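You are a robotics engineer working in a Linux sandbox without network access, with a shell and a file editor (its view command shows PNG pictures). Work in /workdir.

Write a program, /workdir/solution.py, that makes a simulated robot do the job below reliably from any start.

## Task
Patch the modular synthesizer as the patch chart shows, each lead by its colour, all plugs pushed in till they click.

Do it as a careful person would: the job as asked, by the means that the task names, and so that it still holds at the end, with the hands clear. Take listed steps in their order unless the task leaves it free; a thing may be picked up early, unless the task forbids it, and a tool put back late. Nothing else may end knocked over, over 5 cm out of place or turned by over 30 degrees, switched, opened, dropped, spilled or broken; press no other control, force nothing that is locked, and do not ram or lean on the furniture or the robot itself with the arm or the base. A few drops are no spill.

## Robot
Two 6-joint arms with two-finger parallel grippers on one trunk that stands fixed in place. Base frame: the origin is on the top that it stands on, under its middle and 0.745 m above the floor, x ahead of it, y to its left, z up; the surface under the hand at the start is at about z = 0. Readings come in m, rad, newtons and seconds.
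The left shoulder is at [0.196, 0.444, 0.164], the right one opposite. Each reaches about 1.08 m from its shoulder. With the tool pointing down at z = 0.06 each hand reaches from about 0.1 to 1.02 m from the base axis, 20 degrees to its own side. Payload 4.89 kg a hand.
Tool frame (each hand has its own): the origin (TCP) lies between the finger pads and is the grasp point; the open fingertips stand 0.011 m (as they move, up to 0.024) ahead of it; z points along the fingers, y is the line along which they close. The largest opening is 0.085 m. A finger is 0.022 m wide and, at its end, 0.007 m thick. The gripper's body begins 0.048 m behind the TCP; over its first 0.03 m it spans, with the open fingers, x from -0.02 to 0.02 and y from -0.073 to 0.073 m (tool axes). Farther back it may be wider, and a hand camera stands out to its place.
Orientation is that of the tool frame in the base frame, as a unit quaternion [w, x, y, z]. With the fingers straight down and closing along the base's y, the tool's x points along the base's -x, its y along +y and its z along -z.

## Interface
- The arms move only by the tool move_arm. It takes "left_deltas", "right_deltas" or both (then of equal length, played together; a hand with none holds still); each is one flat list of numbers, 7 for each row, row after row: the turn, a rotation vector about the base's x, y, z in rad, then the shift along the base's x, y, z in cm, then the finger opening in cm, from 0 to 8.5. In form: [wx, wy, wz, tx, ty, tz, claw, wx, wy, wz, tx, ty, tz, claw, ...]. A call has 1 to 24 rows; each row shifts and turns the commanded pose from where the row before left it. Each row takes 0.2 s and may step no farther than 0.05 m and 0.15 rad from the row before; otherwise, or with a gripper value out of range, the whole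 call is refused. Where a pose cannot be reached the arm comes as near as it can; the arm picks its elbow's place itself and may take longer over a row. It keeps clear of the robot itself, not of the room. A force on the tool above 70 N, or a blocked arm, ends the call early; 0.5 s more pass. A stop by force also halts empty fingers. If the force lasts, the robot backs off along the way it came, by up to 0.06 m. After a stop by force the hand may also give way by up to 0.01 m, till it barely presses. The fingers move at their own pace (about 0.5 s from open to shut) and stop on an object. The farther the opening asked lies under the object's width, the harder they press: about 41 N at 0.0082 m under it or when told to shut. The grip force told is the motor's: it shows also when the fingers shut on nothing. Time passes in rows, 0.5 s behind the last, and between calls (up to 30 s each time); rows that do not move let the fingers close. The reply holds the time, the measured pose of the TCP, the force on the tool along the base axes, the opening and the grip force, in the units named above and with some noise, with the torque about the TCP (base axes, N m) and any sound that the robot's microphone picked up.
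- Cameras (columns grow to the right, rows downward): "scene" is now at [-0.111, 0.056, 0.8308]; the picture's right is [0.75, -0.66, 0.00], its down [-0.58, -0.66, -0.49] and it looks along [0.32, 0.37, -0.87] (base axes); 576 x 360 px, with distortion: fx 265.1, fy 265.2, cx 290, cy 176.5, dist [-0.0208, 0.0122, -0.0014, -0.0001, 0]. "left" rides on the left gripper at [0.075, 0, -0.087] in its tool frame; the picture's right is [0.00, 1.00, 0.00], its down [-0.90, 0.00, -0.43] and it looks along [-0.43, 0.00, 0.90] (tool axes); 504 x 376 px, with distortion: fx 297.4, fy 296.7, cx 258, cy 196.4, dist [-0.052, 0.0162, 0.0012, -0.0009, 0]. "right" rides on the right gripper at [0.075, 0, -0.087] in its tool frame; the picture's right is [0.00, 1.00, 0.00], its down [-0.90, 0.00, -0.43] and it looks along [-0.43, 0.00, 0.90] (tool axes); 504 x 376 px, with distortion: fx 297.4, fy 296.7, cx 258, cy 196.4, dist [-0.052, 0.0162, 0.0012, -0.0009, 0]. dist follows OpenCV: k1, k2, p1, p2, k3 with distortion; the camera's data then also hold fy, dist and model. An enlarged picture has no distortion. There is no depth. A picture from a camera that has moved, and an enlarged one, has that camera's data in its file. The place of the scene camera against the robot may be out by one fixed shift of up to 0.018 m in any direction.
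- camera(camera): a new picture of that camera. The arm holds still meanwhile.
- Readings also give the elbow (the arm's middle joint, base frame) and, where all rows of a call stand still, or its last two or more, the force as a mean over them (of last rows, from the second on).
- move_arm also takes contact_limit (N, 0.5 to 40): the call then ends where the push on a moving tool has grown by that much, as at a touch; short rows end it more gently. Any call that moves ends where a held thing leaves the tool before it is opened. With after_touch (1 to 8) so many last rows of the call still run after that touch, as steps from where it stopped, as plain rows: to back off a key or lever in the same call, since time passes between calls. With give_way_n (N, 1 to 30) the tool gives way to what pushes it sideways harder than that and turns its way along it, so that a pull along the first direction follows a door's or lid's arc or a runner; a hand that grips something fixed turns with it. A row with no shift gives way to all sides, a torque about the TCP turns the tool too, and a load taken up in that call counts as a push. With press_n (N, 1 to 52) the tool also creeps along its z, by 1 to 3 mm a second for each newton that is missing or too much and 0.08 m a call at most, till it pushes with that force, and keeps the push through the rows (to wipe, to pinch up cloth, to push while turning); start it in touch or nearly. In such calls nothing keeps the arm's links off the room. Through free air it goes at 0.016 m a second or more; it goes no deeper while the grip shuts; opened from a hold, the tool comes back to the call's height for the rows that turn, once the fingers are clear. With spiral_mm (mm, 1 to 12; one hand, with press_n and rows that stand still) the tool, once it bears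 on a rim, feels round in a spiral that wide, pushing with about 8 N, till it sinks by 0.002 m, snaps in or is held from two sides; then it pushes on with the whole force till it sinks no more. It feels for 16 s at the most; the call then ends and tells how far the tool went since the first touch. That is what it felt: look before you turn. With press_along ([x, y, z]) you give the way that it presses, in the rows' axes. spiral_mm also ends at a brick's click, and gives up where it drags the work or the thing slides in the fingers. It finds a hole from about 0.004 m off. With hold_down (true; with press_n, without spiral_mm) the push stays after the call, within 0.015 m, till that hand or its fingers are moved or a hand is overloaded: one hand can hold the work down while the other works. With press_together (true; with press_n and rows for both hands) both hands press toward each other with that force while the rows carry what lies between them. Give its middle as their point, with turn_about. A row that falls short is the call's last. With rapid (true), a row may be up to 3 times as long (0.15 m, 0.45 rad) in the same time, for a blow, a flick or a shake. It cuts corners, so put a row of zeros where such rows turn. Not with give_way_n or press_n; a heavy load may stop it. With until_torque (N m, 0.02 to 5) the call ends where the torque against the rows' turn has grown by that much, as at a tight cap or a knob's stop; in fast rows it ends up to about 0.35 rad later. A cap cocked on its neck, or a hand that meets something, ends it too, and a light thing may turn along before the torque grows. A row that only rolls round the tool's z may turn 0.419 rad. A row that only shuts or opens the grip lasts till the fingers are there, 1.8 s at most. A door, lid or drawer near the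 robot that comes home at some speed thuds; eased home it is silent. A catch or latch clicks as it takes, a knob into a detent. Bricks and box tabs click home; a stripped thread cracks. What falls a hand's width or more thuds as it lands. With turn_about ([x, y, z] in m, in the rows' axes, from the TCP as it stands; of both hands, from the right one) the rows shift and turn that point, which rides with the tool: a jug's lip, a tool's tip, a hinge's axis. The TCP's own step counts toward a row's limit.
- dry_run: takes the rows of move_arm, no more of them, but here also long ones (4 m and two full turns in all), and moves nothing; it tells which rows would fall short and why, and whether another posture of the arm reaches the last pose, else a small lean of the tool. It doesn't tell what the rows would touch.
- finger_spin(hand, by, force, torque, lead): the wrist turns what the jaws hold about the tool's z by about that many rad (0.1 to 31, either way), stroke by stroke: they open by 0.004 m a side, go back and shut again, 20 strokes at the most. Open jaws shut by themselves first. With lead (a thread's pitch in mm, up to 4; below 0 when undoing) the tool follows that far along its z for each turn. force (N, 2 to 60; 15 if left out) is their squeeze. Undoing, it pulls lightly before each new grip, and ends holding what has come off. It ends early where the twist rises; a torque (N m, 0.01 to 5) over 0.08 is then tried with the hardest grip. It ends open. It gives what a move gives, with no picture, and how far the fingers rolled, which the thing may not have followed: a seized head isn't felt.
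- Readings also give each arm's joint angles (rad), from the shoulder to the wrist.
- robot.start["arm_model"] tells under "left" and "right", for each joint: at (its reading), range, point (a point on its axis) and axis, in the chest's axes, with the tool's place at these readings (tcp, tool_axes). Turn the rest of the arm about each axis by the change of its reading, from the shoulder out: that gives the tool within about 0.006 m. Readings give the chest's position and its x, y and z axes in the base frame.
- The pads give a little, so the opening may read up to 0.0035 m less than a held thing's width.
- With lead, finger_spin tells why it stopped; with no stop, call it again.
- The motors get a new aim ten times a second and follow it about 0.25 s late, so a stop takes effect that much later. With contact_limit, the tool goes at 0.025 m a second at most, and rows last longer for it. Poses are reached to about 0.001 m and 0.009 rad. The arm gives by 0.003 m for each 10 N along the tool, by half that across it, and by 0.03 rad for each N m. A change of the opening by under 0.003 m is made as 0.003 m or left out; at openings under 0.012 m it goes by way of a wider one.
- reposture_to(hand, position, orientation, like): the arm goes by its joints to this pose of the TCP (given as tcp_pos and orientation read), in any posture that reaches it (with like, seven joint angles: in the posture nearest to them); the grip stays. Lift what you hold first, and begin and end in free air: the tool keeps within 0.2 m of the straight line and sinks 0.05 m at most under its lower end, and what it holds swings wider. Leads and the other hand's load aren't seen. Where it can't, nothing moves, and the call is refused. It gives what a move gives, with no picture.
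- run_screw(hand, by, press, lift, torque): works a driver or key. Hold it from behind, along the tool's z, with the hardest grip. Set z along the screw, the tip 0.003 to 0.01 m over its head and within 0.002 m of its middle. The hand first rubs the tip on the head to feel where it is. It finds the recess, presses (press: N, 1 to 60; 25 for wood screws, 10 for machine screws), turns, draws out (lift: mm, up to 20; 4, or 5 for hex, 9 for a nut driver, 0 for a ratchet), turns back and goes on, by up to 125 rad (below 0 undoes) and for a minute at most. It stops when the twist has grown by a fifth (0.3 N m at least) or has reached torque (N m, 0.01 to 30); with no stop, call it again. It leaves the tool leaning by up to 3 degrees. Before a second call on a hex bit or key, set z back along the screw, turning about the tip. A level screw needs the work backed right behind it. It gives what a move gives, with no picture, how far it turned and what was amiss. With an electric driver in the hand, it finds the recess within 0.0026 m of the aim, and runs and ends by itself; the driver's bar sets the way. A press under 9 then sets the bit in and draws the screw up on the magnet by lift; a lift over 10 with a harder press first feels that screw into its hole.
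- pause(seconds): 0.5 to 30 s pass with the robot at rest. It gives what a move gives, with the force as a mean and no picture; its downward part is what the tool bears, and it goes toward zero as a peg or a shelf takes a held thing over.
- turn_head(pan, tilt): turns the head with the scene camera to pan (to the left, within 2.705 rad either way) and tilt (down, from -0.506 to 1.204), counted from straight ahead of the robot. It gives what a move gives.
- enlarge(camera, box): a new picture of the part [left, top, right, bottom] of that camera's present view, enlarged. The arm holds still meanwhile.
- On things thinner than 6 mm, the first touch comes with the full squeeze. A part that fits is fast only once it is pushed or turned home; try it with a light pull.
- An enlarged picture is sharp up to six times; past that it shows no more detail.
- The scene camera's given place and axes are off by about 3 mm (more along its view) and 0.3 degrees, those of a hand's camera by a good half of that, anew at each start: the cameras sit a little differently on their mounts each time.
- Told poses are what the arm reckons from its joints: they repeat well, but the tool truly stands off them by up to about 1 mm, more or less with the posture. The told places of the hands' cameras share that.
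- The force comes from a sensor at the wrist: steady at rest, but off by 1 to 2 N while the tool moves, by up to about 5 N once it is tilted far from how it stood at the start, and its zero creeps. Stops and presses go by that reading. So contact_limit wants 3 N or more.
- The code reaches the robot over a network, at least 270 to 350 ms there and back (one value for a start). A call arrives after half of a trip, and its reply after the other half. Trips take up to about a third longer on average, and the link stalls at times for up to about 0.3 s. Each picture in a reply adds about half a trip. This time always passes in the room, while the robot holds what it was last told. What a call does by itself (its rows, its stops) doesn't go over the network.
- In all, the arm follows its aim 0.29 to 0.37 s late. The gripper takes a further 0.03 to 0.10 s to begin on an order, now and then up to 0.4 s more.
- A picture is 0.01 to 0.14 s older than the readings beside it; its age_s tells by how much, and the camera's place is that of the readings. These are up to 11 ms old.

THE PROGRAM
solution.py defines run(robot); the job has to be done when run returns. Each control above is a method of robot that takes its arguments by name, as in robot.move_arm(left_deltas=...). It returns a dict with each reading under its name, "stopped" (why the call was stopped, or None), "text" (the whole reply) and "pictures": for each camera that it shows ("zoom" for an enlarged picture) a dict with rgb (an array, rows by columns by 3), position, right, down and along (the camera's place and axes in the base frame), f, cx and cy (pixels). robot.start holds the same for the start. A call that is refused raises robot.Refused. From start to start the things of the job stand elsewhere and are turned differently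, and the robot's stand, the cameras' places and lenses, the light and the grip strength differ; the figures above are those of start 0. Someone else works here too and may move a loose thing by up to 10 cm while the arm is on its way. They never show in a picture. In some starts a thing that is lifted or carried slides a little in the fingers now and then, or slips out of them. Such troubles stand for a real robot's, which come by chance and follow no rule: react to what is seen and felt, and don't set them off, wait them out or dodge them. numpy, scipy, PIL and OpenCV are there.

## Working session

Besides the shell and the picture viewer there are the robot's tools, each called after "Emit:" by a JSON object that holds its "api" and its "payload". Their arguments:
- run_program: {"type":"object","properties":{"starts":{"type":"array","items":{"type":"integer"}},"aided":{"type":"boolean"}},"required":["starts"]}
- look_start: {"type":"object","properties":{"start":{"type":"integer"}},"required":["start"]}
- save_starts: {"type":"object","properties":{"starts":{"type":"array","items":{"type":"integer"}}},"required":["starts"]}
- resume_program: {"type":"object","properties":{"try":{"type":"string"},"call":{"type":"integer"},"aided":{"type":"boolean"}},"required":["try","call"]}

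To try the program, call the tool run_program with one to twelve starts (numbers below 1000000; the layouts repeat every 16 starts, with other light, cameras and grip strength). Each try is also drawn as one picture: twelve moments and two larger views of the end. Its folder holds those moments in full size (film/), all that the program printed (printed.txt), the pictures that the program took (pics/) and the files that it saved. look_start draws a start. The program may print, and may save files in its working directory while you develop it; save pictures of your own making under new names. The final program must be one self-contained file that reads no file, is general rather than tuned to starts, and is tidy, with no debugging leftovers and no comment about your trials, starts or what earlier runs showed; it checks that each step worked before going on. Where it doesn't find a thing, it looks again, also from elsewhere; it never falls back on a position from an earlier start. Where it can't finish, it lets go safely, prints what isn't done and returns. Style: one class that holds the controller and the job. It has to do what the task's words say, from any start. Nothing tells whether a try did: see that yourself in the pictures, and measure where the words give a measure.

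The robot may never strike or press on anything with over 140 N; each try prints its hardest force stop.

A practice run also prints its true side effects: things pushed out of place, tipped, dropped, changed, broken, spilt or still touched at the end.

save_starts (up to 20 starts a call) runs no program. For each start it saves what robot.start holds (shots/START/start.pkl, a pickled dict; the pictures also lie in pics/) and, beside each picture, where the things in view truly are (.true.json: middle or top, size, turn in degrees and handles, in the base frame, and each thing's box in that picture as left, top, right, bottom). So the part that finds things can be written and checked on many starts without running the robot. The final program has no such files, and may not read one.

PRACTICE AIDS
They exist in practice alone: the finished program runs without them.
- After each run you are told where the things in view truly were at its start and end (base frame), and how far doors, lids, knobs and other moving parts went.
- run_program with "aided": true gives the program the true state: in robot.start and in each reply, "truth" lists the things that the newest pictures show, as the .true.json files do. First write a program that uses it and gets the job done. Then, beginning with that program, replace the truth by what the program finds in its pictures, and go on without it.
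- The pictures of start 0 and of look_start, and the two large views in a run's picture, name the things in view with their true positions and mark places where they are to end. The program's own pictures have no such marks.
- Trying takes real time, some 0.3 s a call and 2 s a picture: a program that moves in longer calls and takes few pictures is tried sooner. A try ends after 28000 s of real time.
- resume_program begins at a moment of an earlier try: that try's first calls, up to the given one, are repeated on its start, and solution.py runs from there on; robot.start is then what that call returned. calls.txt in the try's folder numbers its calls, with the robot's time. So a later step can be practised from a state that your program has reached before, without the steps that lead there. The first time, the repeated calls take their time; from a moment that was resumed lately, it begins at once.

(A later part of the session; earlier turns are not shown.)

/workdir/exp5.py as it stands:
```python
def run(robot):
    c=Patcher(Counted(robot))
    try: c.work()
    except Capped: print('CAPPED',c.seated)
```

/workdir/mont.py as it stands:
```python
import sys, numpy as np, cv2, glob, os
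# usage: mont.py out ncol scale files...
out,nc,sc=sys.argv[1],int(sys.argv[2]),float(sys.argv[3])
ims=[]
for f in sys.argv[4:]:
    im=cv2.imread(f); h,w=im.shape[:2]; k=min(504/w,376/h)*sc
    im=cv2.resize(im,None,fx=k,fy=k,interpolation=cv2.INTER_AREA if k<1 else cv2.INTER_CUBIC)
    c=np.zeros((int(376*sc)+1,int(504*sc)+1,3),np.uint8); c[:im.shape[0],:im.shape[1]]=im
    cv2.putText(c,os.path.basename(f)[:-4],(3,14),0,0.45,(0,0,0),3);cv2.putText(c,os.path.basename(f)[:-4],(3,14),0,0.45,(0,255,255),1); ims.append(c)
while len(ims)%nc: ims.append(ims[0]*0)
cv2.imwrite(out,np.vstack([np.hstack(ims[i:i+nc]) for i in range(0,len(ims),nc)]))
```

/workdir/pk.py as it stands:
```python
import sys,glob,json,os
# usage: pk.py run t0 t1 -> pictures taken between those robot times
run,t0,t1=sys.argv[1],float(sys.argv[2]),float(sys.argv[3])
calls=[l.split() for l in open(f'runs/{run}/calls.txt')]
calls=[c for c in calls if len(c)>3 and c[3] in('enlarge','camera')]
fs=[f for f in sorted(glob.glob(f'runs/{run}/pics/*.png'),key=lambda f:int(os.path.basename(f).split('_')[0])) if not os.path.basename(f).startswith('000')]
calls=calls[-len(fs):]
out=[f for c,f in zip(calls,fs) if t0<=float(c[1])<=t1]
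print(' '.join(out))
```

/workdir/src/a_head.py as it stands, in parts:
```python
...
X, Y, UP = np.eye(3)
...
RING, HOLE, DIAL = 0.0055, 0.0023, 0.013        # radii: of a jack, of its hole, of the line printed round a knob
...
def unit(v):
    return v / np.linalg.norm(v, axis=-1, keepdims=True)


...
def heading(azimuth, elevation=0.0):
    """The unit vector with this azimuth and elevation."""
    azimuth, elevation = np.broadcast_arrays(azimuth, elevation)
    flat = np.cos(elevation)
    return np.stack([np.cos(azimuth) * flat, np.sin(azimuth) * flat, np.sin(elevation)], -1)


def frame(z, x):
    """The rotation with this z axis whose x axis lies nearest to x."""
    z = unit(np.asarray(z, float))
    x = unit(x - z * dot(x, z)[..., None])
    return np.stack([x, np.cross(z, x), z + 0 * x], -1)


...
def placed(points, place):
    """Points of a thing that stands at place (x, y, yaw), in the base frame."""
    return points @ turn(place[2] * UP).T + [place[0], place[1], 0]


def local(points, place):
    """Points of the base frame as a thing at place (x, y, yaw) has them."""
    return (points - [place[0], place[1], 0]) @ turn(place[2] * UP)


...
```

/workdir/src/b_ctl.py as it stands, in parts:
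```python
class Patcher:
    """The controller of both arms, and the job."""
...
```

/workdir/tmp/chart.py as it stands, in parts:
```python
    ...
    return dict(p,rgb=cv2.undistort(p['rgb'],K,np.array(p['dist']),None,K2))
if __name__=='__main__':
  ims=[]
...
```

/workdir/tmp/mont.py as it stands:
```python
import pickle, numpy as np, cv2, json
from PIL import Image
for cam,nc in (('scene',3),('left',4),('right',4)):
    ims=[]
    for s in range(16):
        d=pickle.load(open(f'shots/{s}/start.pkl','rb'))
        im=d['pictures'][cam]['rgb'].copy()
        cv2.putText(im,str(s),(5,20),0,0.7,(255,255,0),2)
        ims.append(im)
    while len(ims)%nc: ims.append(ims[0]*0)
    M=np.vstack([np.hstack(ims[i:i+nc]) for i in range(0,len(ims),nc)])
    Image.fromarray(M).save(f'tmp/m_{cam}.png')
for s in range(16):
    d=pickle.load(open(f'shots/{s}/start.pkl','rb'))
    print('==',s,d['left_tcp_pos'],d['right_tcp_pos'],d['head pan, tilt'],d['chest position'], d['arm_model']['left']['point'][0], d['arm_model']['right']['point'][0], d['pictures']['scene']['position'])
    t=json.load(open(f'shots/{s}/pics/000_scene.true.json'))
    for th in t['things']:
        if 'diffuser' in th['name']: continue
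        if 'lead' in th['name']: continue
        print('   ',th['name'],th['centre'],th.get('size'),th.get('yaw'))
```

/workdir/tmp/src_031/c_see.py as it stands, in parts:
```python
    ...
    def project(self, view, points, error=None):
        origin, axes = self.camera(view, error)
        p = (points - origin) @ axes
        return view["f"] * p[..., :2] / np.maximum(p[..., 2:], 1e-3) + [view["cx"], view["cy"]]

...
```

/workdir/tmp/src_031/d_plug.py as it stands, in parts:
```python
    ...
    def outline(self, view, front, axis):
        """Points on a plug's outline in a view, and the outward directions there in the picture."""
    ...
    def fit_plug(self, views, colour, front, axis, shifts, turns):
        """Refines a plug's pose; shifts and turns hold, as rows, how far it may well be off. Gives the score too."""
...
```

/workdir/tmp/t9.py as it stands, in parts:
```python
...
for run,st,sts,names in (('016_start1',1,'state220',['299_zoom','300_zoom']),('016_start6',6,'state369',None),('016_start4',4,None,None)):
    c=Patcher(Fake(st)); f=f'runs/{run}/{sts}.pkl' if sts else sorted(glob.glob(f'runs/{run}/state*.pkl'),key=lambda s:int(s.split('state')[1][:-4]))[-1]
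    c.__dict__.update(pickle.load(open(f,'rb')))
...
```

View /workdir/tmp/m.png

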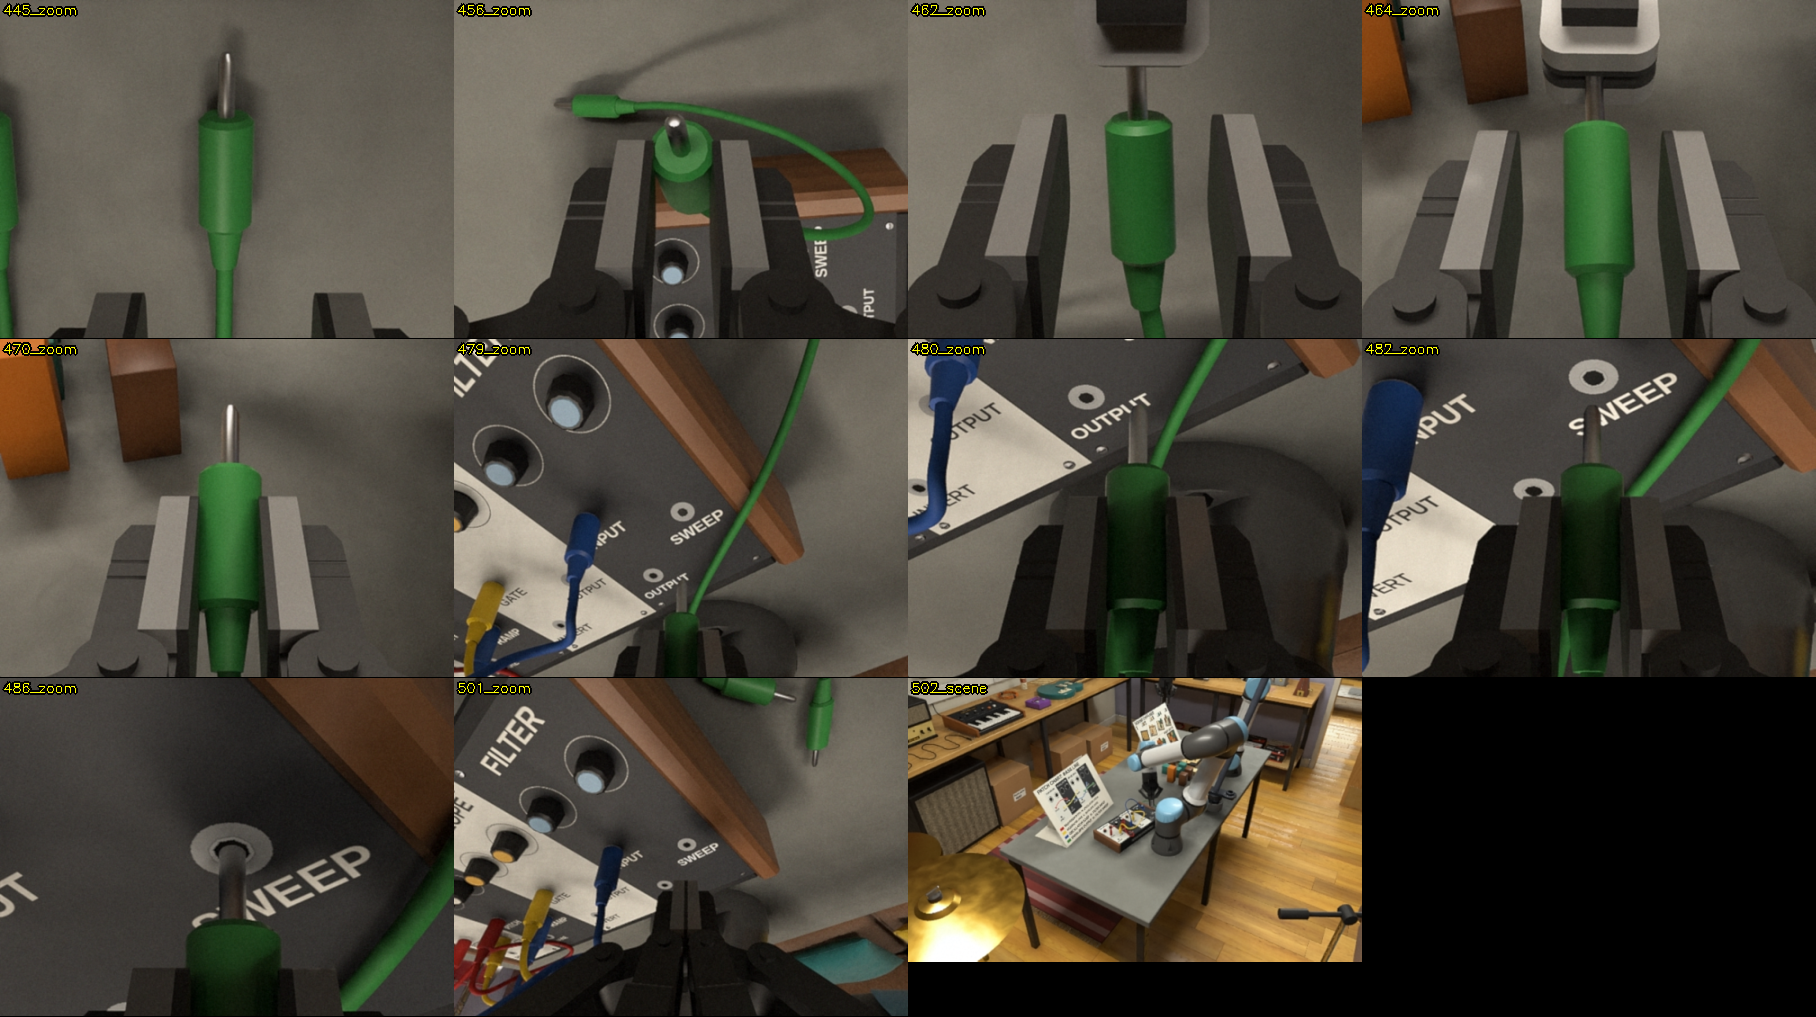

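```bash
cd /workdir && cat > tmp/ov.py <<'E'
import sys,glob,pickle
src=''.join(open(f).read() for f in sorted(glob.glob('/workdir/src/[a-z]_*.py')))
exec(src)
st=pickle.load(open('/workdir/shots/48/start.pkl','rb'))
class R: start=st
P=Patcher(R); ims=[]
for f in sys.argv[1:]:
    c,v,(p,Rm),h,e,w,t=pickle.load(open(f,'rb')); P.eye_error=e
    im=cv2.resize(v['rgb'],None,fx=1.5,fy=1.5,interpolation=cv2.INTER_CUBIC); im=(255*(im/255.)**0.6).astype(np.uint8)
    front,axis=p+Rm@h[0],Rm@h[1]
    pts,_=P.outline(v,front,axis)
    for q in P.project(v,np.vstack([pts,front+np.outer([0,0.007,0.014],axis)])): cv2.circle(im,((q+0.5)*1.5-0.5).round().astype(int).tolist(),2,(255,0,255),-1)
    if not isinstance(c,str) and c[0]=='foot':
        for q in P.project(v,c[1]+RING*heading(np.linspace(0,6.28,20))): cv2.circle(im,((q+0.5)*1.5-0.5).round().astype(int).tolist(),2,(255,255,0),-1)
    print(f,c if isinstance(c,str) else c[0],p,h,e*1000); ims.append(im)
while len(ims)%2: ims.append(0*ims[0])
cv2.imwrite('/workdir/tmp/m.png',np.vstack([np.hstack(ims[i:i+2]) for i in range(0,len(ims),2)])[...,::-1])
E
python3 - <<'E'
import pickle,glob
for f in sorted(glob.glob('/workdir/runs/033_start64/held*.pkl'))[-16:]:
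    d=pickle.load(open(f,'rb')); print(f[-10:], d[0] if isinstance(d[0],str) else d[0][0], d[2][0])
E
```

```text
held28.pkl blue [0.2517 0.4415 0.1485]
held29.pkl blue [0.2512 0.441  0.1139]
held30.pkl foot [0.2514 0.4416 0.0956]
held31.pkl green [0.2441 0.1553 0.2577]
held32.pkl green [0.2489 0.1778 0.2364]
held33.pkl green [0.2243 0.282  0.1485]
held34.pkl green [0.224  0.2831 0.1151]
held35.pkl foot [0.219  0.2862 0.0986]
held36.pkl green [0.268  0.2437 0.2579]
held37.pkl green [0.2769 0.2601 0.242 ]
held38.pkl green [0.2399 0.3641 0.1493]
held39.pkl green [0.2393 0.3647 0.1144]
held40.pkl foot [0.2397 0.3643 0.0932]
held41.pkl foot [0.2396 0.3644 0.0926]
held42.pkl cord [0.1889 0.2034 0.222 ]
held43.pkl cord [0.1886 0.2035 0.2221]
```

```bash
cd /workdir && python3 tmp/ov.py runs/033_start64/held{32,34,35,30}.pkl
```

```text
runs/033_start64/held32.pkl green [0.2489 0.1778 0.2364] (array([0.0082, 0.    , 0.0336]), array([0.4229, 0.    , 0.9062])) [-0.3183 -0.8143  2.9593  0.5402 -0.4606 -5.98  ]
runs/033_start64/held34.pkl green [0.224  0.2831 0.1151] (array([0.0082, 0.    , 0.0336]), array([0.4229, 0.    , 0.9062])) [-0.3183 -0.8143  2.9593  0.5402 -0.4606 -5.98  ]
runs/033_start64/held35.pkl foot [0.219  0.2862 0.0986] (array([0.0082, 0.    , 0.0336]), array([0.4229, 0.    , 0.9062])) [-0.3183 -0.8143  2.9593  0.5402 -0.4606 -5.98  ]
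runs/033_start64/held30.pkl foot [0.2514 0.4416 0.0956] (array([0.0078, 0.    , 0.0331]), array([ 0.4217, -0.    ,  0.9067])) [-0.3183 -0.8143  2.9593  0.5402 -0.4606 -5.98  ]
```

View /workdir/tmp/m.png

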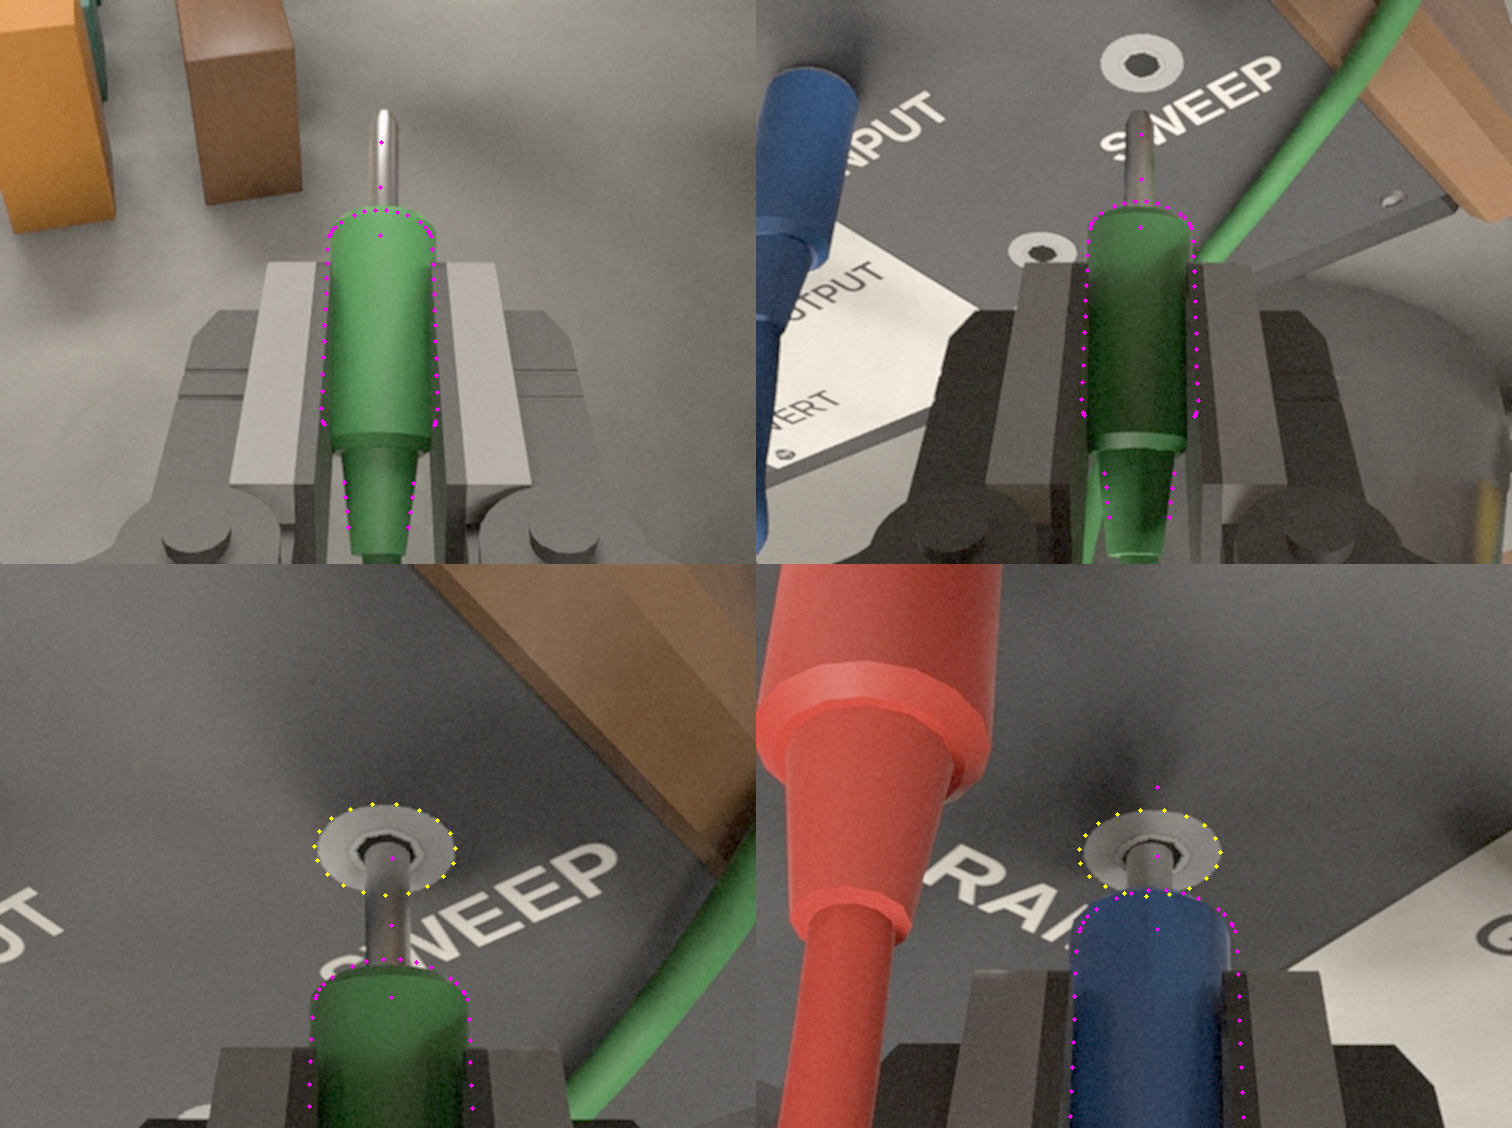

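```bash
cd /workdir && F=$(python3 pk.py 033_start79 788 860); echo $F; python3 mont.py tmp/m.png 4 0.9 $F; ls runs/029_start19 | head -5; ls runs/026_start33 | head -3; ls runs/033_start79/film
```

```text
runs/033_start79/pics/528_zoom.png runs/033_start79/pics/529_zoom.png runs/033_start79/pics/532_zoom.png runs/033_start79/pics/535_zoom.png runs/033_start79/pics/538_zoom.png runs/033_start79/pics/541_zoom.png runs/033_start79/pics/550_zoom.png runs/033_start79/pics/554_zoom.png runs/033_start79/pics/555_scene.png runs/033_start79/pics/571_zoom.png runs/033_start79/pics/572_zoom.png runs/033_start79/pics/575_zoom.png
calls.txt
film.png
held01.pkl
held02.pkl
held03.pkl
calls.txt
film.png
held01.pkl
00_0s.png
01_36s.png
02_71s.png
03_104s.png
04_149s.png
05_221s.png
06_349s.png
07_488s.png
08_635s.png
09_747s.png
10_874s.png
11_987s.png
```

View /workdir/tmp/m.png

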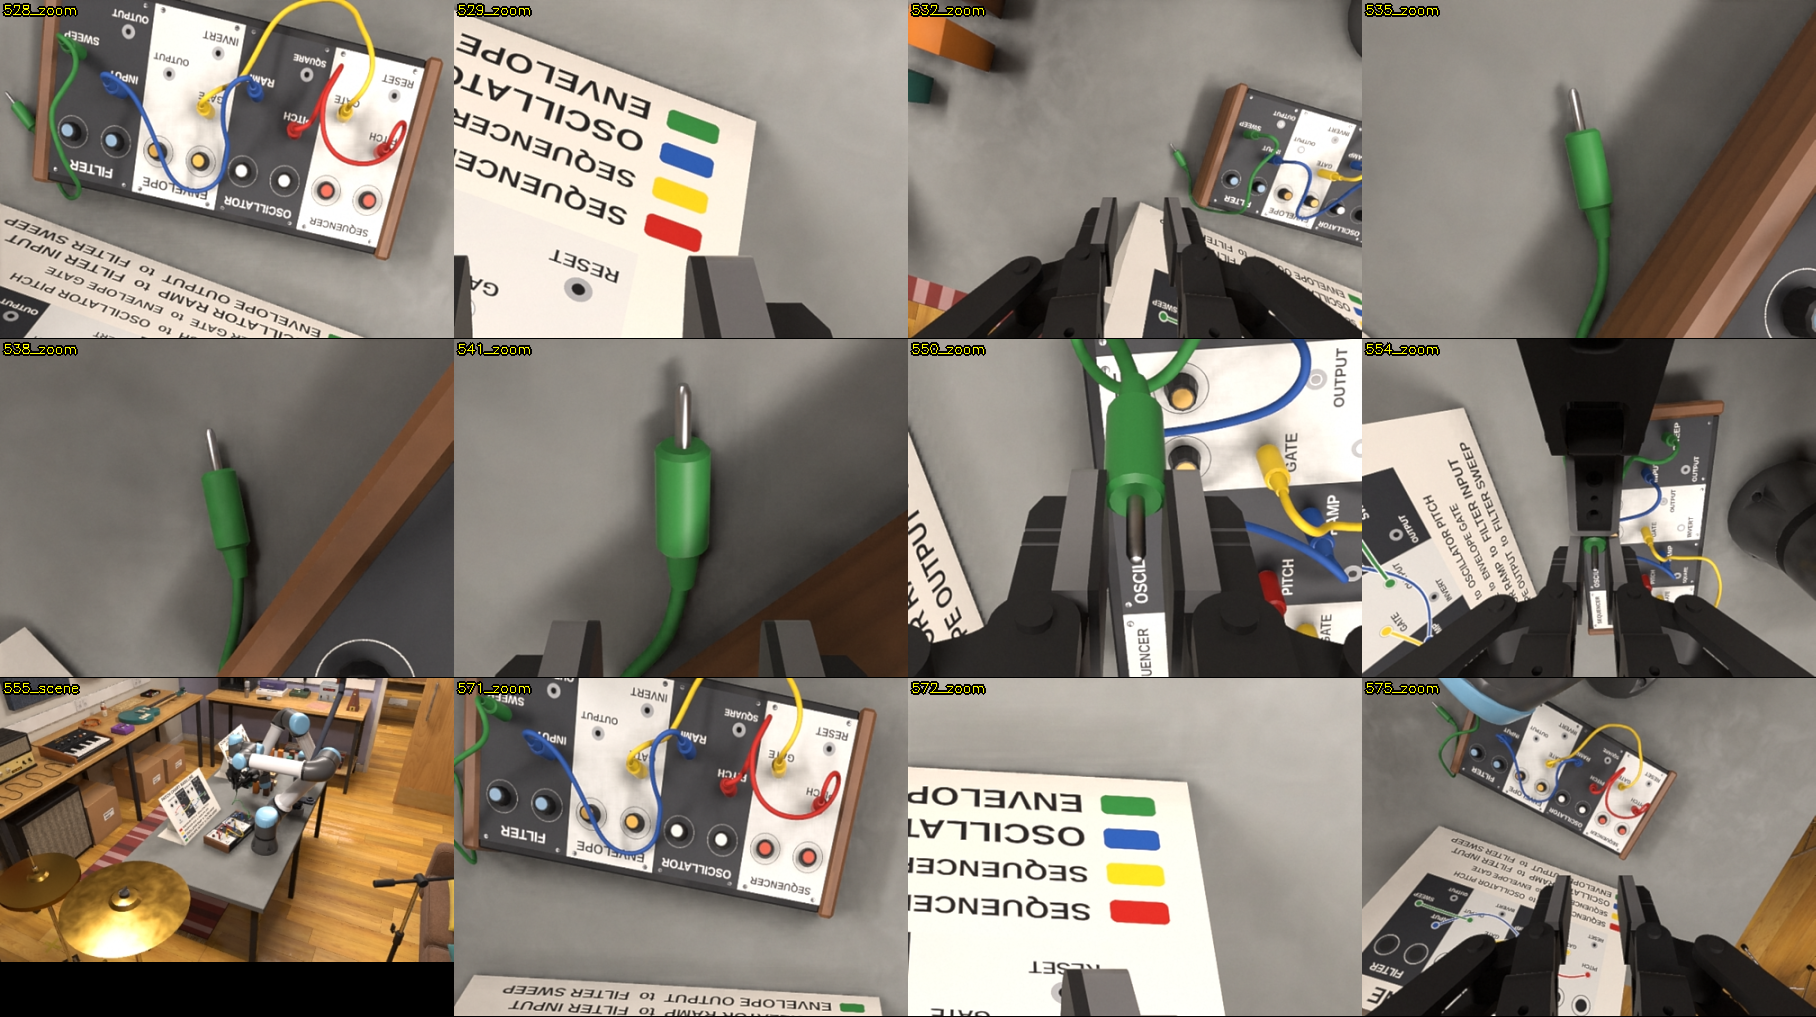

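```bash
cd /workdir && python3 - <<'E'
import glob,re,numpy as np
V=[];C=[];S=[]
for f in sorted(glob.glob('runs/0[23]*/log.txt')):
    if int(f[5:8])<22: continue
    L=open(f).read().splitlines()
    for i,l in enumerate(L):
        m=re.search(r'in vise (\S+) \[([^\]]*)\] \[([^\]]*)\]',l)
        if m:
            Fz=[x for x in L[max(0,i-3):i] if ' vise [' in x and ' F ' in x]
            F=eval(re.search(r'F (\[[^\]]*\])',Fz[-1]).group(1)) if Fz else [0,0,0]
            V.append((f[5:-8],l[:6],float(m.group(1)),*map(float,m.group(2).split()),float(m.group(3).split()[0]),F[2]))
        m=re.search(r'cord at \d+ (\S+)',l)
        if m: C.append((float(m.group(1)),f[5:-8],l[:6]))
        m=re.search(r'first touch: (\[[^\]]*\])',l)
        if m and 'spiral' in l: v=eval(m.group(1)); S.append((round(np.hypot(*v[:2]),4),v[2],f[5:-8],l[:6]))
A=np.array([v[2:] for v in V]); print(len(A)); print(np.percentile(A,[1,5,25,50,75,95,99],axis=0).round(2))
for v in V:
    if abs(v[3]-0.5)>1.1 or abs(v[5])>2.2 or v[2]<0.85 or abs(v[7])>7: print(v)
print(np.percentile([c[0] for c in C],[1,5,25,50,75,95,99]), sorted(C)[-8:])
print(len(S),sorted(S)[-10:])
E
```

```text
285
[[ 0.68 -1.08 -1.12 -1.76 -0.4  -4.1 ]
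 [ 0.79 -0.54 -0.75 -1.21 -0.22 -2.28]
 [ 0.97  0.11 -0.12 -0.7  -0.03 -0.9 ]
 [ 1.    0.55  0.15 -0.4   0.08  0.5 ]
 [ 1.    0.86  0.36 -0.02  0.18  2.1 ]
 [ 1.    1.45  0.61  0.58  0.39  3.68]
 [ 1.    2.07  0.76  0.92  1.49  5.72]]
('022_start17', '[380] ', 0.5902, 2.0608, 0.0178, -0.8721, -0.1881, 1.7)
('022_start17', '[387] ', 0.6273, 1.2726, 0.101, -0.4396, -0.2819, 1.7)
('022_start18', '[604] ', 1.0, 1.9992, 0.0223, -1.1946, -0.1308, 2.1)
('022_start19', '[457] ', 1.0, 2.12, -0.1211, 0.093, 0.0557, 3.7)
('022_start26', '[194] ', 1.0, -1.3753, 0.1238, -1.9018, 0.2377, -0.9)
('022_start26', '[450] ', 1.0, -1.0511, 0.3019, 0.3379, 0.2466, -1.2)
('022_start28', '[442] ', 1.0, -0.7197, -0.7593, -0.6946, -0.1365, 0.1)
('022_start28', '[779] ', 0.9061, 2.776, -0.0748, -1.6198, 1.3623, -1.2)
('022_start31', '[546] ', 1.0, 1.6157, 0.2641, -0.9505, 0.1243, 2.7)
('024_start19', '[696] ', 0.941, 1.8315, 0.109, -1.0982, 0.3614, 2.9)
('025_start28', '[779] ', 0.7733, -0.4403, -1.815, 3.0169, 3.042, -2.8)
('025_start28', '[1086]', 0.7553, 4.4951, -0.9419, -3.1344, 6.0906, -1.0)
('025_start28', '[1133]', 1.0, -0.6812, -0.2549, 2.2004, -0.5157, -4.1)
('026_start36', '[402] ', 0.9955, -1.0417, -0.8096, -1.0638, 0.0729, -0.8)
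('026_start36', '[599] ', 0.7902, 0.5876, -0.9835, -0.1568, 0.0783, -1.0)
('026_start36', '[745] ', 0.7323, 0.8099, -0.8273, -0.5283, 0.0718, -1.0)
('026_start46', '[497] ', 1.0, 1.6196, 0.0815, -0.9305, 0.1274, 2.0)
('026_start46', '[594] ', 1.0, 1.8508, 0.0745, -0.8837, 0.0561, 2.1)
('029_start19', '[901] ', 1.0, -1.2015, 0.0367, -0.565, 0.101, 2.5)
('029_start36', '[851] ', 0.8254, 1.381, -0.9475, -0.6359, 0.2218, 0.1)
('029_start59', '[333] ', 0.7716, -0.4661, -0.0305, -0.8776, -0.0321, 2.2)
('029_start59', '[541] ', 0.7938, 0.5483, 0.182, -1.2147, 0.0016, 2.3)
('029_start59', '[750] ', 0.7122, -0.7715, 0.0108, 0.8826, 0.166, 0.5)
('029_start63', '[91] i', 1.0, -0.6468, -0.3015, -0.5521, 0.0683, -0.9)
('033_start64', '[746] ', 0.985, -1.9829, 0.4347, -4.1565, 2.1724, 9.3)
('033_start65', '[502] ', 0.7204, 0.3558, 0.1933, -0.3729, 0.1503, -0.2)
('033_start65', '[603] ', 0.8159, 0.574, 0.6311, -0.3853, -0.0019, -1.7)
('033_start65', '[702] ', 0.7165, 0.4103, 0.1962, -0.5329, 0.3749, -1.1)
('033_start67', '[436] ', 1.0, -0.6645, -0.4639, -0.5227, 0.1405, 3.9)
('033_start68', '[619] ', 0.8453, 0.5835, -0.0409, -0.3548, -0.0658, 0.0)
('033_start68', '[716] ', 0.6881, 0.6761, -0.1285, -0.2044, 0.346, 0.2)
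('033_start68', '[810] ', 0.9044, 1.6212, -0.3209, -0.82, 0.2729, 0.8)
('033_start78', '[293] ', 0.9934, -0.6819, 0.3403, -0.2493, 0.1242, 0.4)
('033_start78', '[521] ', 0.7302, 0.9947, 0.4495, -0.3591, -0.0543, 0.5)
('033_start78', '[618] ', 0.7834, 0.3842, 0.4216, 0.0368, 0.0038, 0.7)
('033_start78', '[715] ', 0.6577, -0.1791, 0.1511, 0.3096, -0.0256, 0.6)
('033_start78', '[811] ', 0.7959, -0.3368, 0.0342, 0.1978, -0.1337, 0.1)
[0.003018 0.0046   0.007    0.0075   0.008725 0.010105 0.010723] [(0.0102, '029_start19', '[834] '), (0.0102, '029_start59', '[882] '), (0.0102, '033_start76', '[342] '), (0.0104, '029_start56', '[477] '), (0.0106, '029_start54', '[659] '), (0.0106, '033_start78', '[124] '), (0.0109, '029_start19', '[732] '), (0.0109, '033_start76', '[375] ')]
80 [(np.float64(0.0017), -0.0043, '026_start44', '[616] '), (np.float64(0.0018), -0.0049, '026_start37', '[430] '), (np.float64(0.0019), -0.0055, '022_start31', '[478] '), (np.float64(0.0019), -0.0055, '033_start79', '[528] '), (np.float64(0.0021), -0.0027, '022_start17', '[473] '), (np.float64(0.0023), -0.005, '026_start44', '[817] '), (np.float64(0.0029), -0.0046, '026_start36', '[640] '), (np.float64(0.0037), -0.0044, '022_start16', '[669] '), (np.float64(0.0039), -0.0066, '026_start45', '[466] '), (np.float64(0.0065), -0.0035, '033_start64', '[790] ')]
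```

```bash
cd /workdir && ls runs/033_start64/pics | sed -n 20,24p; cat runs/033_start64/pics/462_zoom.json; cat > tmp/vise.py <<'E'
import sys,glob,pickle,json,os,re
src=''.join(open(f).read() for f in sorted(glob.glob('/workdir/src/[a-z]_*.py')))
exec(src)
from multiprocessing import Pool
st=pickle.load(open('/workdir/shots/48/start.pkl','rb'))
class R: start=st
def load(f):
    j=json.load(open(f[:-4]+'.json')); v={k:(np.array(x) if isinstance(x,list) else x) for k,x in j.items()}
    v['rgb']=cv2.imread(f)[...,::-1].copy(); v['scale']=v['f']/0.13; return v
def job(run):
    P=Patcher(R); out=[]
    calls=[l.split() for l in open(f'{run}/calls.txt')]
    calls=[c for c in calls if len(c)>3 and c[3] in('enlarge','camera')]
    fs=[f for f in sorted(glob.glob(f'{run}/pics/*.png'),key=lambda f:int(os.path.basename(f).split('_')[0])) if not os.path.basename(f).startswith('000')]
    T=np.array([float(c[1]) for c in calls[-len(fs):]])
    P.__dict__.update(pickle.load(open(sorted(glob.glob(run+'/state*.pkl'),key=lambda f:int(f.split('state')[1][:-4]))[1],'rb')))
    for l in open(run+'/log.txt'):
        if '=====' in l: colour=l.split()[2]
        m=re.match(r'\[\d+\] vise \[([^\]]*)\] \[([^\]]*)\]$',l.strip())
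        if m: front,axis=(np.array(list(map(float,g.split()))) for g in m.groups()); axis=unit(axis)
        if 'in vise' in l:
            t=float(l[1:l.index(']')]); k=np.flatnonzero(T<t+0.55)[-1]
            views=[load(fs[k-1]),load(fs[k])]; r=[]
            for pr in (0.004,0.1):
                F=frame(axis,UP)
                s,seen,pt=P.fit_plug(views,colour,front,axis,0.002*np.eye(3),F.T*[[0.1],[pr],[0.001]])
                r+=[s,*((seen-front)@F*1000),np.degrees(np.cross(axis,pt)@F)[1]]
            out.append((run[-7:],t,colour,np.array(r)))
    return out
if __name__=='__main__':
    res=sum(Pool(4).map(job,sorted(glob.glob('runs/033_*'))),[])
    A=np.array([r[3] for r in res]); print(len(A)); print(np.percentile(A,[1,5,25,50,75,95,99],axis=0).round(2))
    for r in res:
        if abs(r[3][-1]-np.median(A[:,-1]))>2.5: print(*r[:3],r[3].round(2))
E
nproc; time python3 tmp/vise.py
```

```text
025_zoom.png
029_zoom.json
029_zoom.png
033_zoom.json
033_zoom.png
{"position": [0.2447, 0.1578, 0.37], "right": [-0.9647, 0.2635, -0.0008], "down": [0.2587, 0.9464, -0.1933], "along": [-0.0502, -0.1866, -0.9812], "f": 825.2, "cx": 255.9, "cy": 47.7, "age_s": 0.042}2
80
[[  0.62  -4.63  -0.86  -2.64  -0.07   0.62  -4.16  -0.88  -3.27 -14.7 ]
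 [  0.68  -1.74  -0.68  -1.73  -0.05   0.69  -2.81  -0.68  -1.76  -4.37]
 [  0.94  -0.4   -0.29  -0.83   0.01   0.94  -0.2   -0.27  -0.88  -0.18]
 [  1.     0.38  -0.03  -0.37   0.03   1.     0.8   -0.01  -0.49   2.92]
 [  1.     0.99   0.46   0.11   0.05   1.     1.54   0.46  -0.01   5.53]
 [  1.     1.83   1.06   0.72   0.08   1.     2.61   1.04   0.57   7.78]
 [  1.     2.38   1.3    1.     0.09   1.     3.44   1.3    0.9   12.73]]
start64 210.0 red [ 1.    1.6   1.6   0.12  0.05  1.    2.46  1.58 -0.06  5.98]
start64 318.0 yellow [ 1.    0.6  -0.11 -0.96  0.    1.    0.45 -0.1  -0.96 -1.67]
start64 536.0 blue [ 1.    0.38  1.09 -0.23 -0.01  1.    0.29  1.09 -0.23 -0.8 ]
start64 638.0 blue [1.   0.04 0.62 0.71 0.03 0.99 1.19 0.6  0.22 5.54]
start64 746.0 green [ 0.71 -7.6  -0.34 -4.1   0.02  0.74 -5.2  -0.14 -3.58 12.96]
start65 92.0 red [ 0.78 -0.69  0.55 -0.07 -0.09  0.78 -1.59  0.56 -0.26 -4.3 ]
start65 195.0 red [ 0.94 -0.94  1.22 -1.17 -0.01  0.94 -1.14  1.23 -1.12 -1.37]
start65 295.0 yellow [ 0.75  0.21 -0.04  0.62 -0.06  0.74 -0.7   0.03  0.47 -8.32]
start65 502.0 blue [ 0.68  0.47 -0.35 -0.6  -0.01  0.69  0.41 -0.37 -0.56 -1.52]
start65 603.0 blue [ 0.82  1.27  0.73 -0.67  0.08  0.82  1.95  0.72 -0.71  6.02]
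start65 702.0 green [ 0.69  0.29  0.13 -0.49  0.04  0.69  1.24  0.16 -0.71  6.57]
start65 798.0 green [ 0.66 -1.45  1.12  0.8  -0.01  0.67 -2.77  1.13  0.84 -5.3 ]
start66 95.0 red [ 1.    0.39 -0.42  0.26  0.09  1.    1.42 -0.38  0.02  7.39]
start66 198.0 red [ 1.   -0.78 -0.24 -0.61  0.09  1.    0.04 -0.25 -0.8   5.61]
start66 402.0 yellow [ 1.   -0.84 -0.01 -1.8   0.02  1.   -1.01 -0.   -1.74 -1.16]
start66 597.0 blue [ 1.   -2.92 -0.21 -0.33 -0.03  1.   -3.6  -0.21 -0.41 -2.7 ]
start67 96.0 red [ 0.99  0.39 -0.14 -1.46 -0.05  0.98 -0.18 -0.14 -1.43 -3.88]
start67 436.0 yellow [ 1.   -0.66 -0.02 -0.3  -0.06  1.   -1.38 -0.01 -0.33 -6.67]
start67 548.0 blue [ 1.   -1.66 -0.94 -0.91 -0.05  1.   -1.23 -0.93 -0.4  -4.32]
start67 654.0 blue [ 0.97  1.47  0.16 -0.1   0.05  0.97  2.61  0.19 -0.52  6.53]
start67 860.0 green [ 1.    1.02 -0.81  0.32  0.07  1.    1.73 -0.78  0.2   5.53]
start68 194.0 red [ 1.    2.06 -0.39 -1.38  0.07  1.    3.39 -0.38 -1.6  10.09]
start68 423.0 yellow [ 0.99  2.16  0.23 -1.    0.06  1.    3.66  0.31 -1.24 12.67]
start68 519.0 blue [ 0.88  0.58  0.21 -1.45  0.03  0.84  1.32  0.17 -1.55  6.33]
start68 810.0 green [ 0.6  -2.19  0.2  -0.21  0.01  0.6  -1.07  0.2   0.14 -0.1 ]
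start69 92.0 red [ 1.    0.96  0.46 -1.05  0.09  1.    1.99  0.51 -1.24  7.66]
start69 297.0 yellow [ 1.    1.62 -0.02 -0.71  0.04  1.    2.41 -0.01 -0.85  6.58]
start69 401.0 yellow [ 0.98 -0.53  0.6  -0.42  0.02  1.    0.93  0.65 -1.13  5.82]
start69 643.0 blue [ 0.97  0.98  0.52 -1.03  0.08  0.97  2.03  0.53 -1.36  6.63]
start69 834.0 green [ 1.    1.2  -0.14  0.18  0.07  1.    2.23 -0.1  -0.17  6.2 ]
start76 206.0 red [ 1.   -0.41  0.51 -0.22  0.05  1.    0.42  0.49 -0.46  5.48]
start76 762.0 green [ 0.97  0.23 -0.25 -1.11  0.06  1.    0.93 -0.29 -1.15  5.53]
start76 864.0 green [ 1.    0.2  -0.76 -0.13  0.08  0.99  1.77 -0.75 -0.57  9.91]
start77 93.0 red [ 1.    0.39  0.56 -1.72 -0.05  0.95  0.13  0.51 -1.6  -4.15]
start77 430.0 yellow [  1.     0.07   0.18  -1.68   0.01   0.97  -3.88   0.04  -3.19 -38.74]
start77 632.0 blue [ 1.    1.34 -0.57 -0.74  0.07  1.    2.48 -0.56 -1.16  6.33]
start78 191.0 red [ 0.67  0.49  1.06 -0.74  0.01  0.69  0.56  1.04 -0.61 -1.41]
start78 293.0 yellow [ 0.75  0.22  0.71 -0.45 -0.02  0.74 -0.04  0.72 -0.47 -2.07]
start78 618.0 blue [ 0.79  0.55  0.29  0.14  0.06  0.81  1.58  0.26 -0.18  6.6 ]
start78 811.0 green [ 0.8  -0.31  0.23  0.11  0.06  0.8   0.54  0.2  -0.03  6.48]
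start79 92.0 red [ 1.    0.21  0.53  0.85 -0.01  1.    0.05  0.53  0.85 -0.87]
start79 392.0 yellow [ 1.    0.02 -0.06 -0.49 -0.02  1.   -0.15 -0.07 -0.51 -0.82]
start79 490.0 blue [ 1.   -1.71 -0.2   0.29 -0.01  1.   -1.79 -0.19  0.29 -0.44]
start79 641.0 blue [ 0.94 -3.84 -0.23 -0.84  0.    0.94 -3.53 -0.2  -0.73 -0.56]
real	0m10.458s
user	0m18.492s
sys	0m1.105s
```

```bash
cd /workdir && cat > tmp/ch.py <<'E'
import sys,glob,pickle
src=''.join(open(f).read() for f in sorted(glob.glob('/workdir/src/[a-z]_*.py')))
exec(src)
st=pickle.load(open('/workdir/shots/48/start.pkl','rb'))
class R: start=st
P=Patcher(R); P.__dict__.update(pickle.load(open('runs/033_start64/state610.pkl','rb')))
c,v,p,h,e,w,t=pickle.load(open('runs/033_start64/held42.pkl','rb'))
_,views,colour,front,axis,cord=c
print((local(cord,P.synth)*1000).round())
ims=[]
for v in views:
    im=cv2.resize(v['rgb'],None,fx=1.6,fy=1.6,interpolation=cv2.INTER_CUBIC)
    def px(q): return ((P.project(v,q)+0.5)*1.6-0.5).round().astype(int)
    for q in px(cord): cv2.circle(im,q.tolist(),2,(255,0,255),-1)
    for z,col in((0.055,(255,255,0)),(0.06,(0,255,255))):
        for x in(-0.085,-0.04,0,0.04,0.085):
            for y in(-0.153,-0.166): cv2.circle(im,px(placed(np.array([x,y,z]),P.synth)).tolist(),2,col,-1)
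    ims.append(im)
cv2.imwrite('/workdir/tmp/m.png',np.vstack([np.hstack(ims[:2]),np.hstack(ims[2:])])[...,::-1])
E
python3 tmp/ch.py
```

```text
[[ -15. -173.   38.]
 [ -12. -173.   45.]
 [  -8. -172.   52.]
 [  -6. -168.   59.]
 [  -4. -163.   65.]
 [  -3. -157.   69.]
 [  -2. -150.   74.]
 [   0. -145.   79.]
 [   1. -139.   84.]
 [   3. -133.   89.]
 [   4. -127.   94.]
 [   5. -120.   99.]]
```

View /workdir/tmp/m.png

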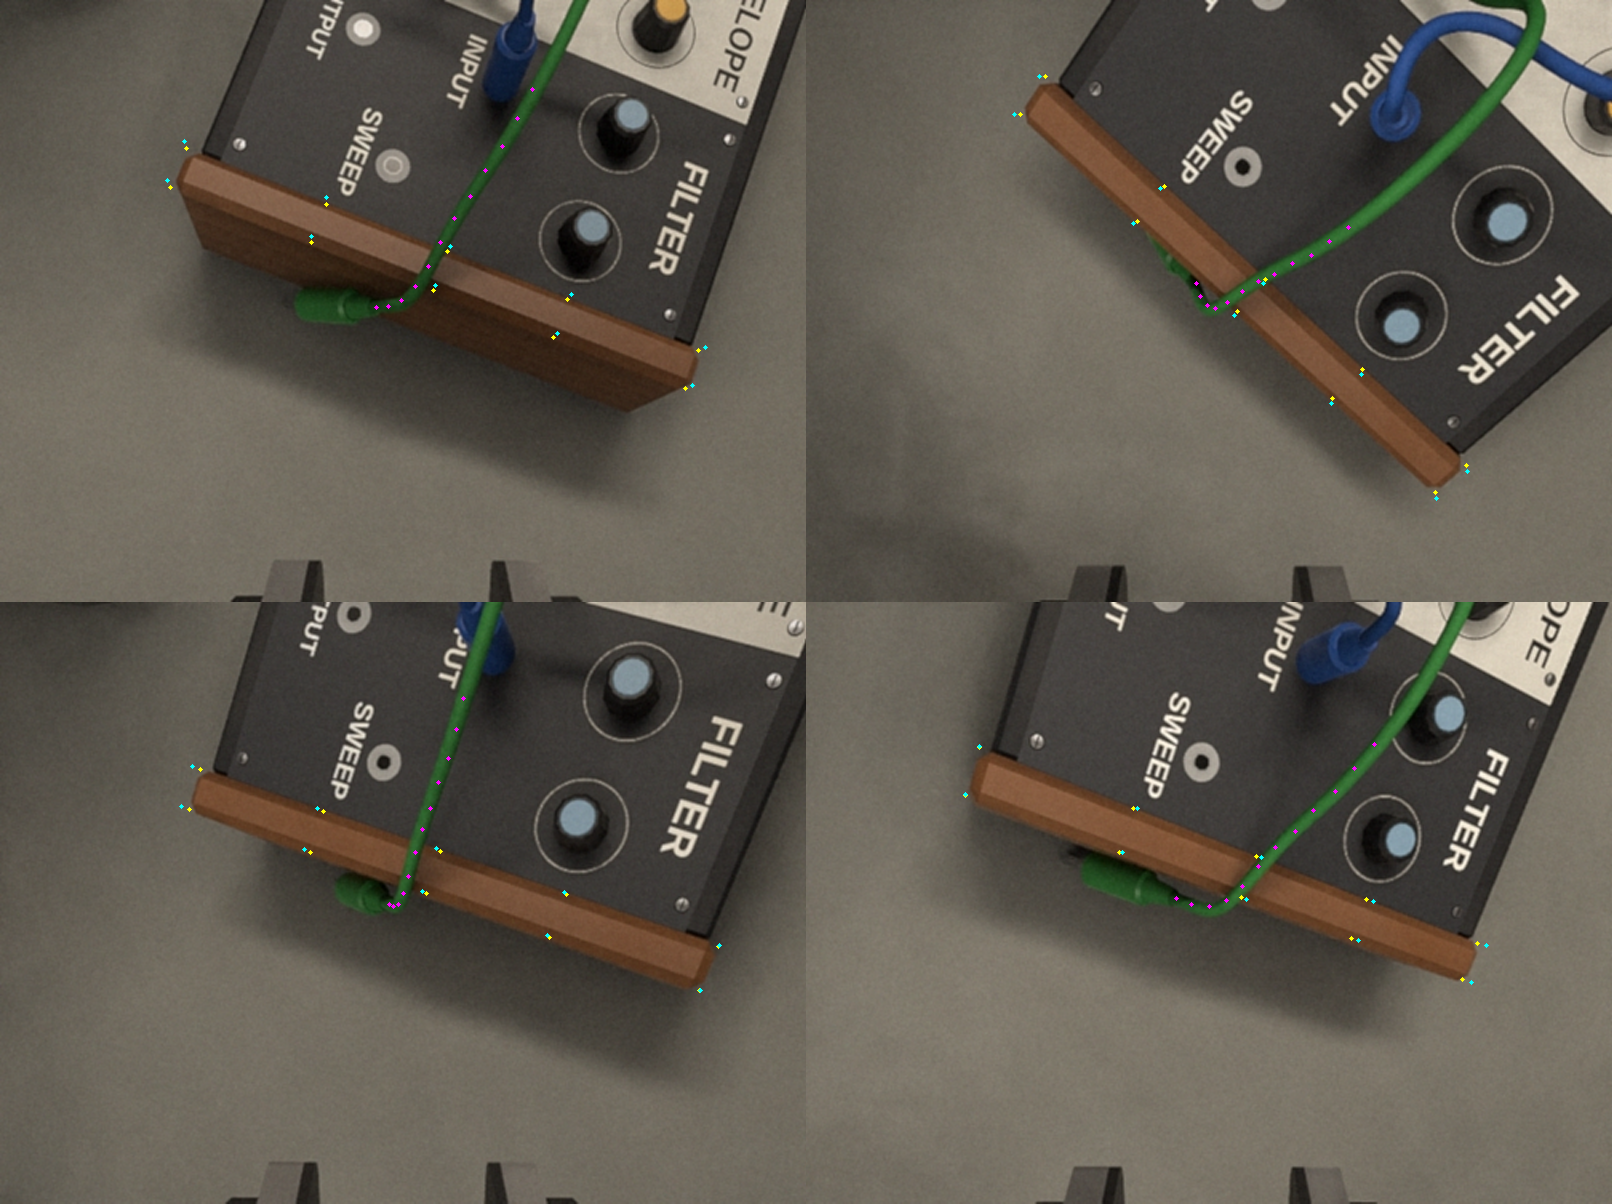

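Emit:
{"api": "save_starts", "payload": {"starts": [64,79]}}

```text
shots/64: start.pkl, pics/000_scene.true.json, pics/000_right.true.json, pics/000_left.true.json
shots/79: start.pkl, pics/000_scene.true.json, pics/000_right.true.json, pics/000_left.true.json
```

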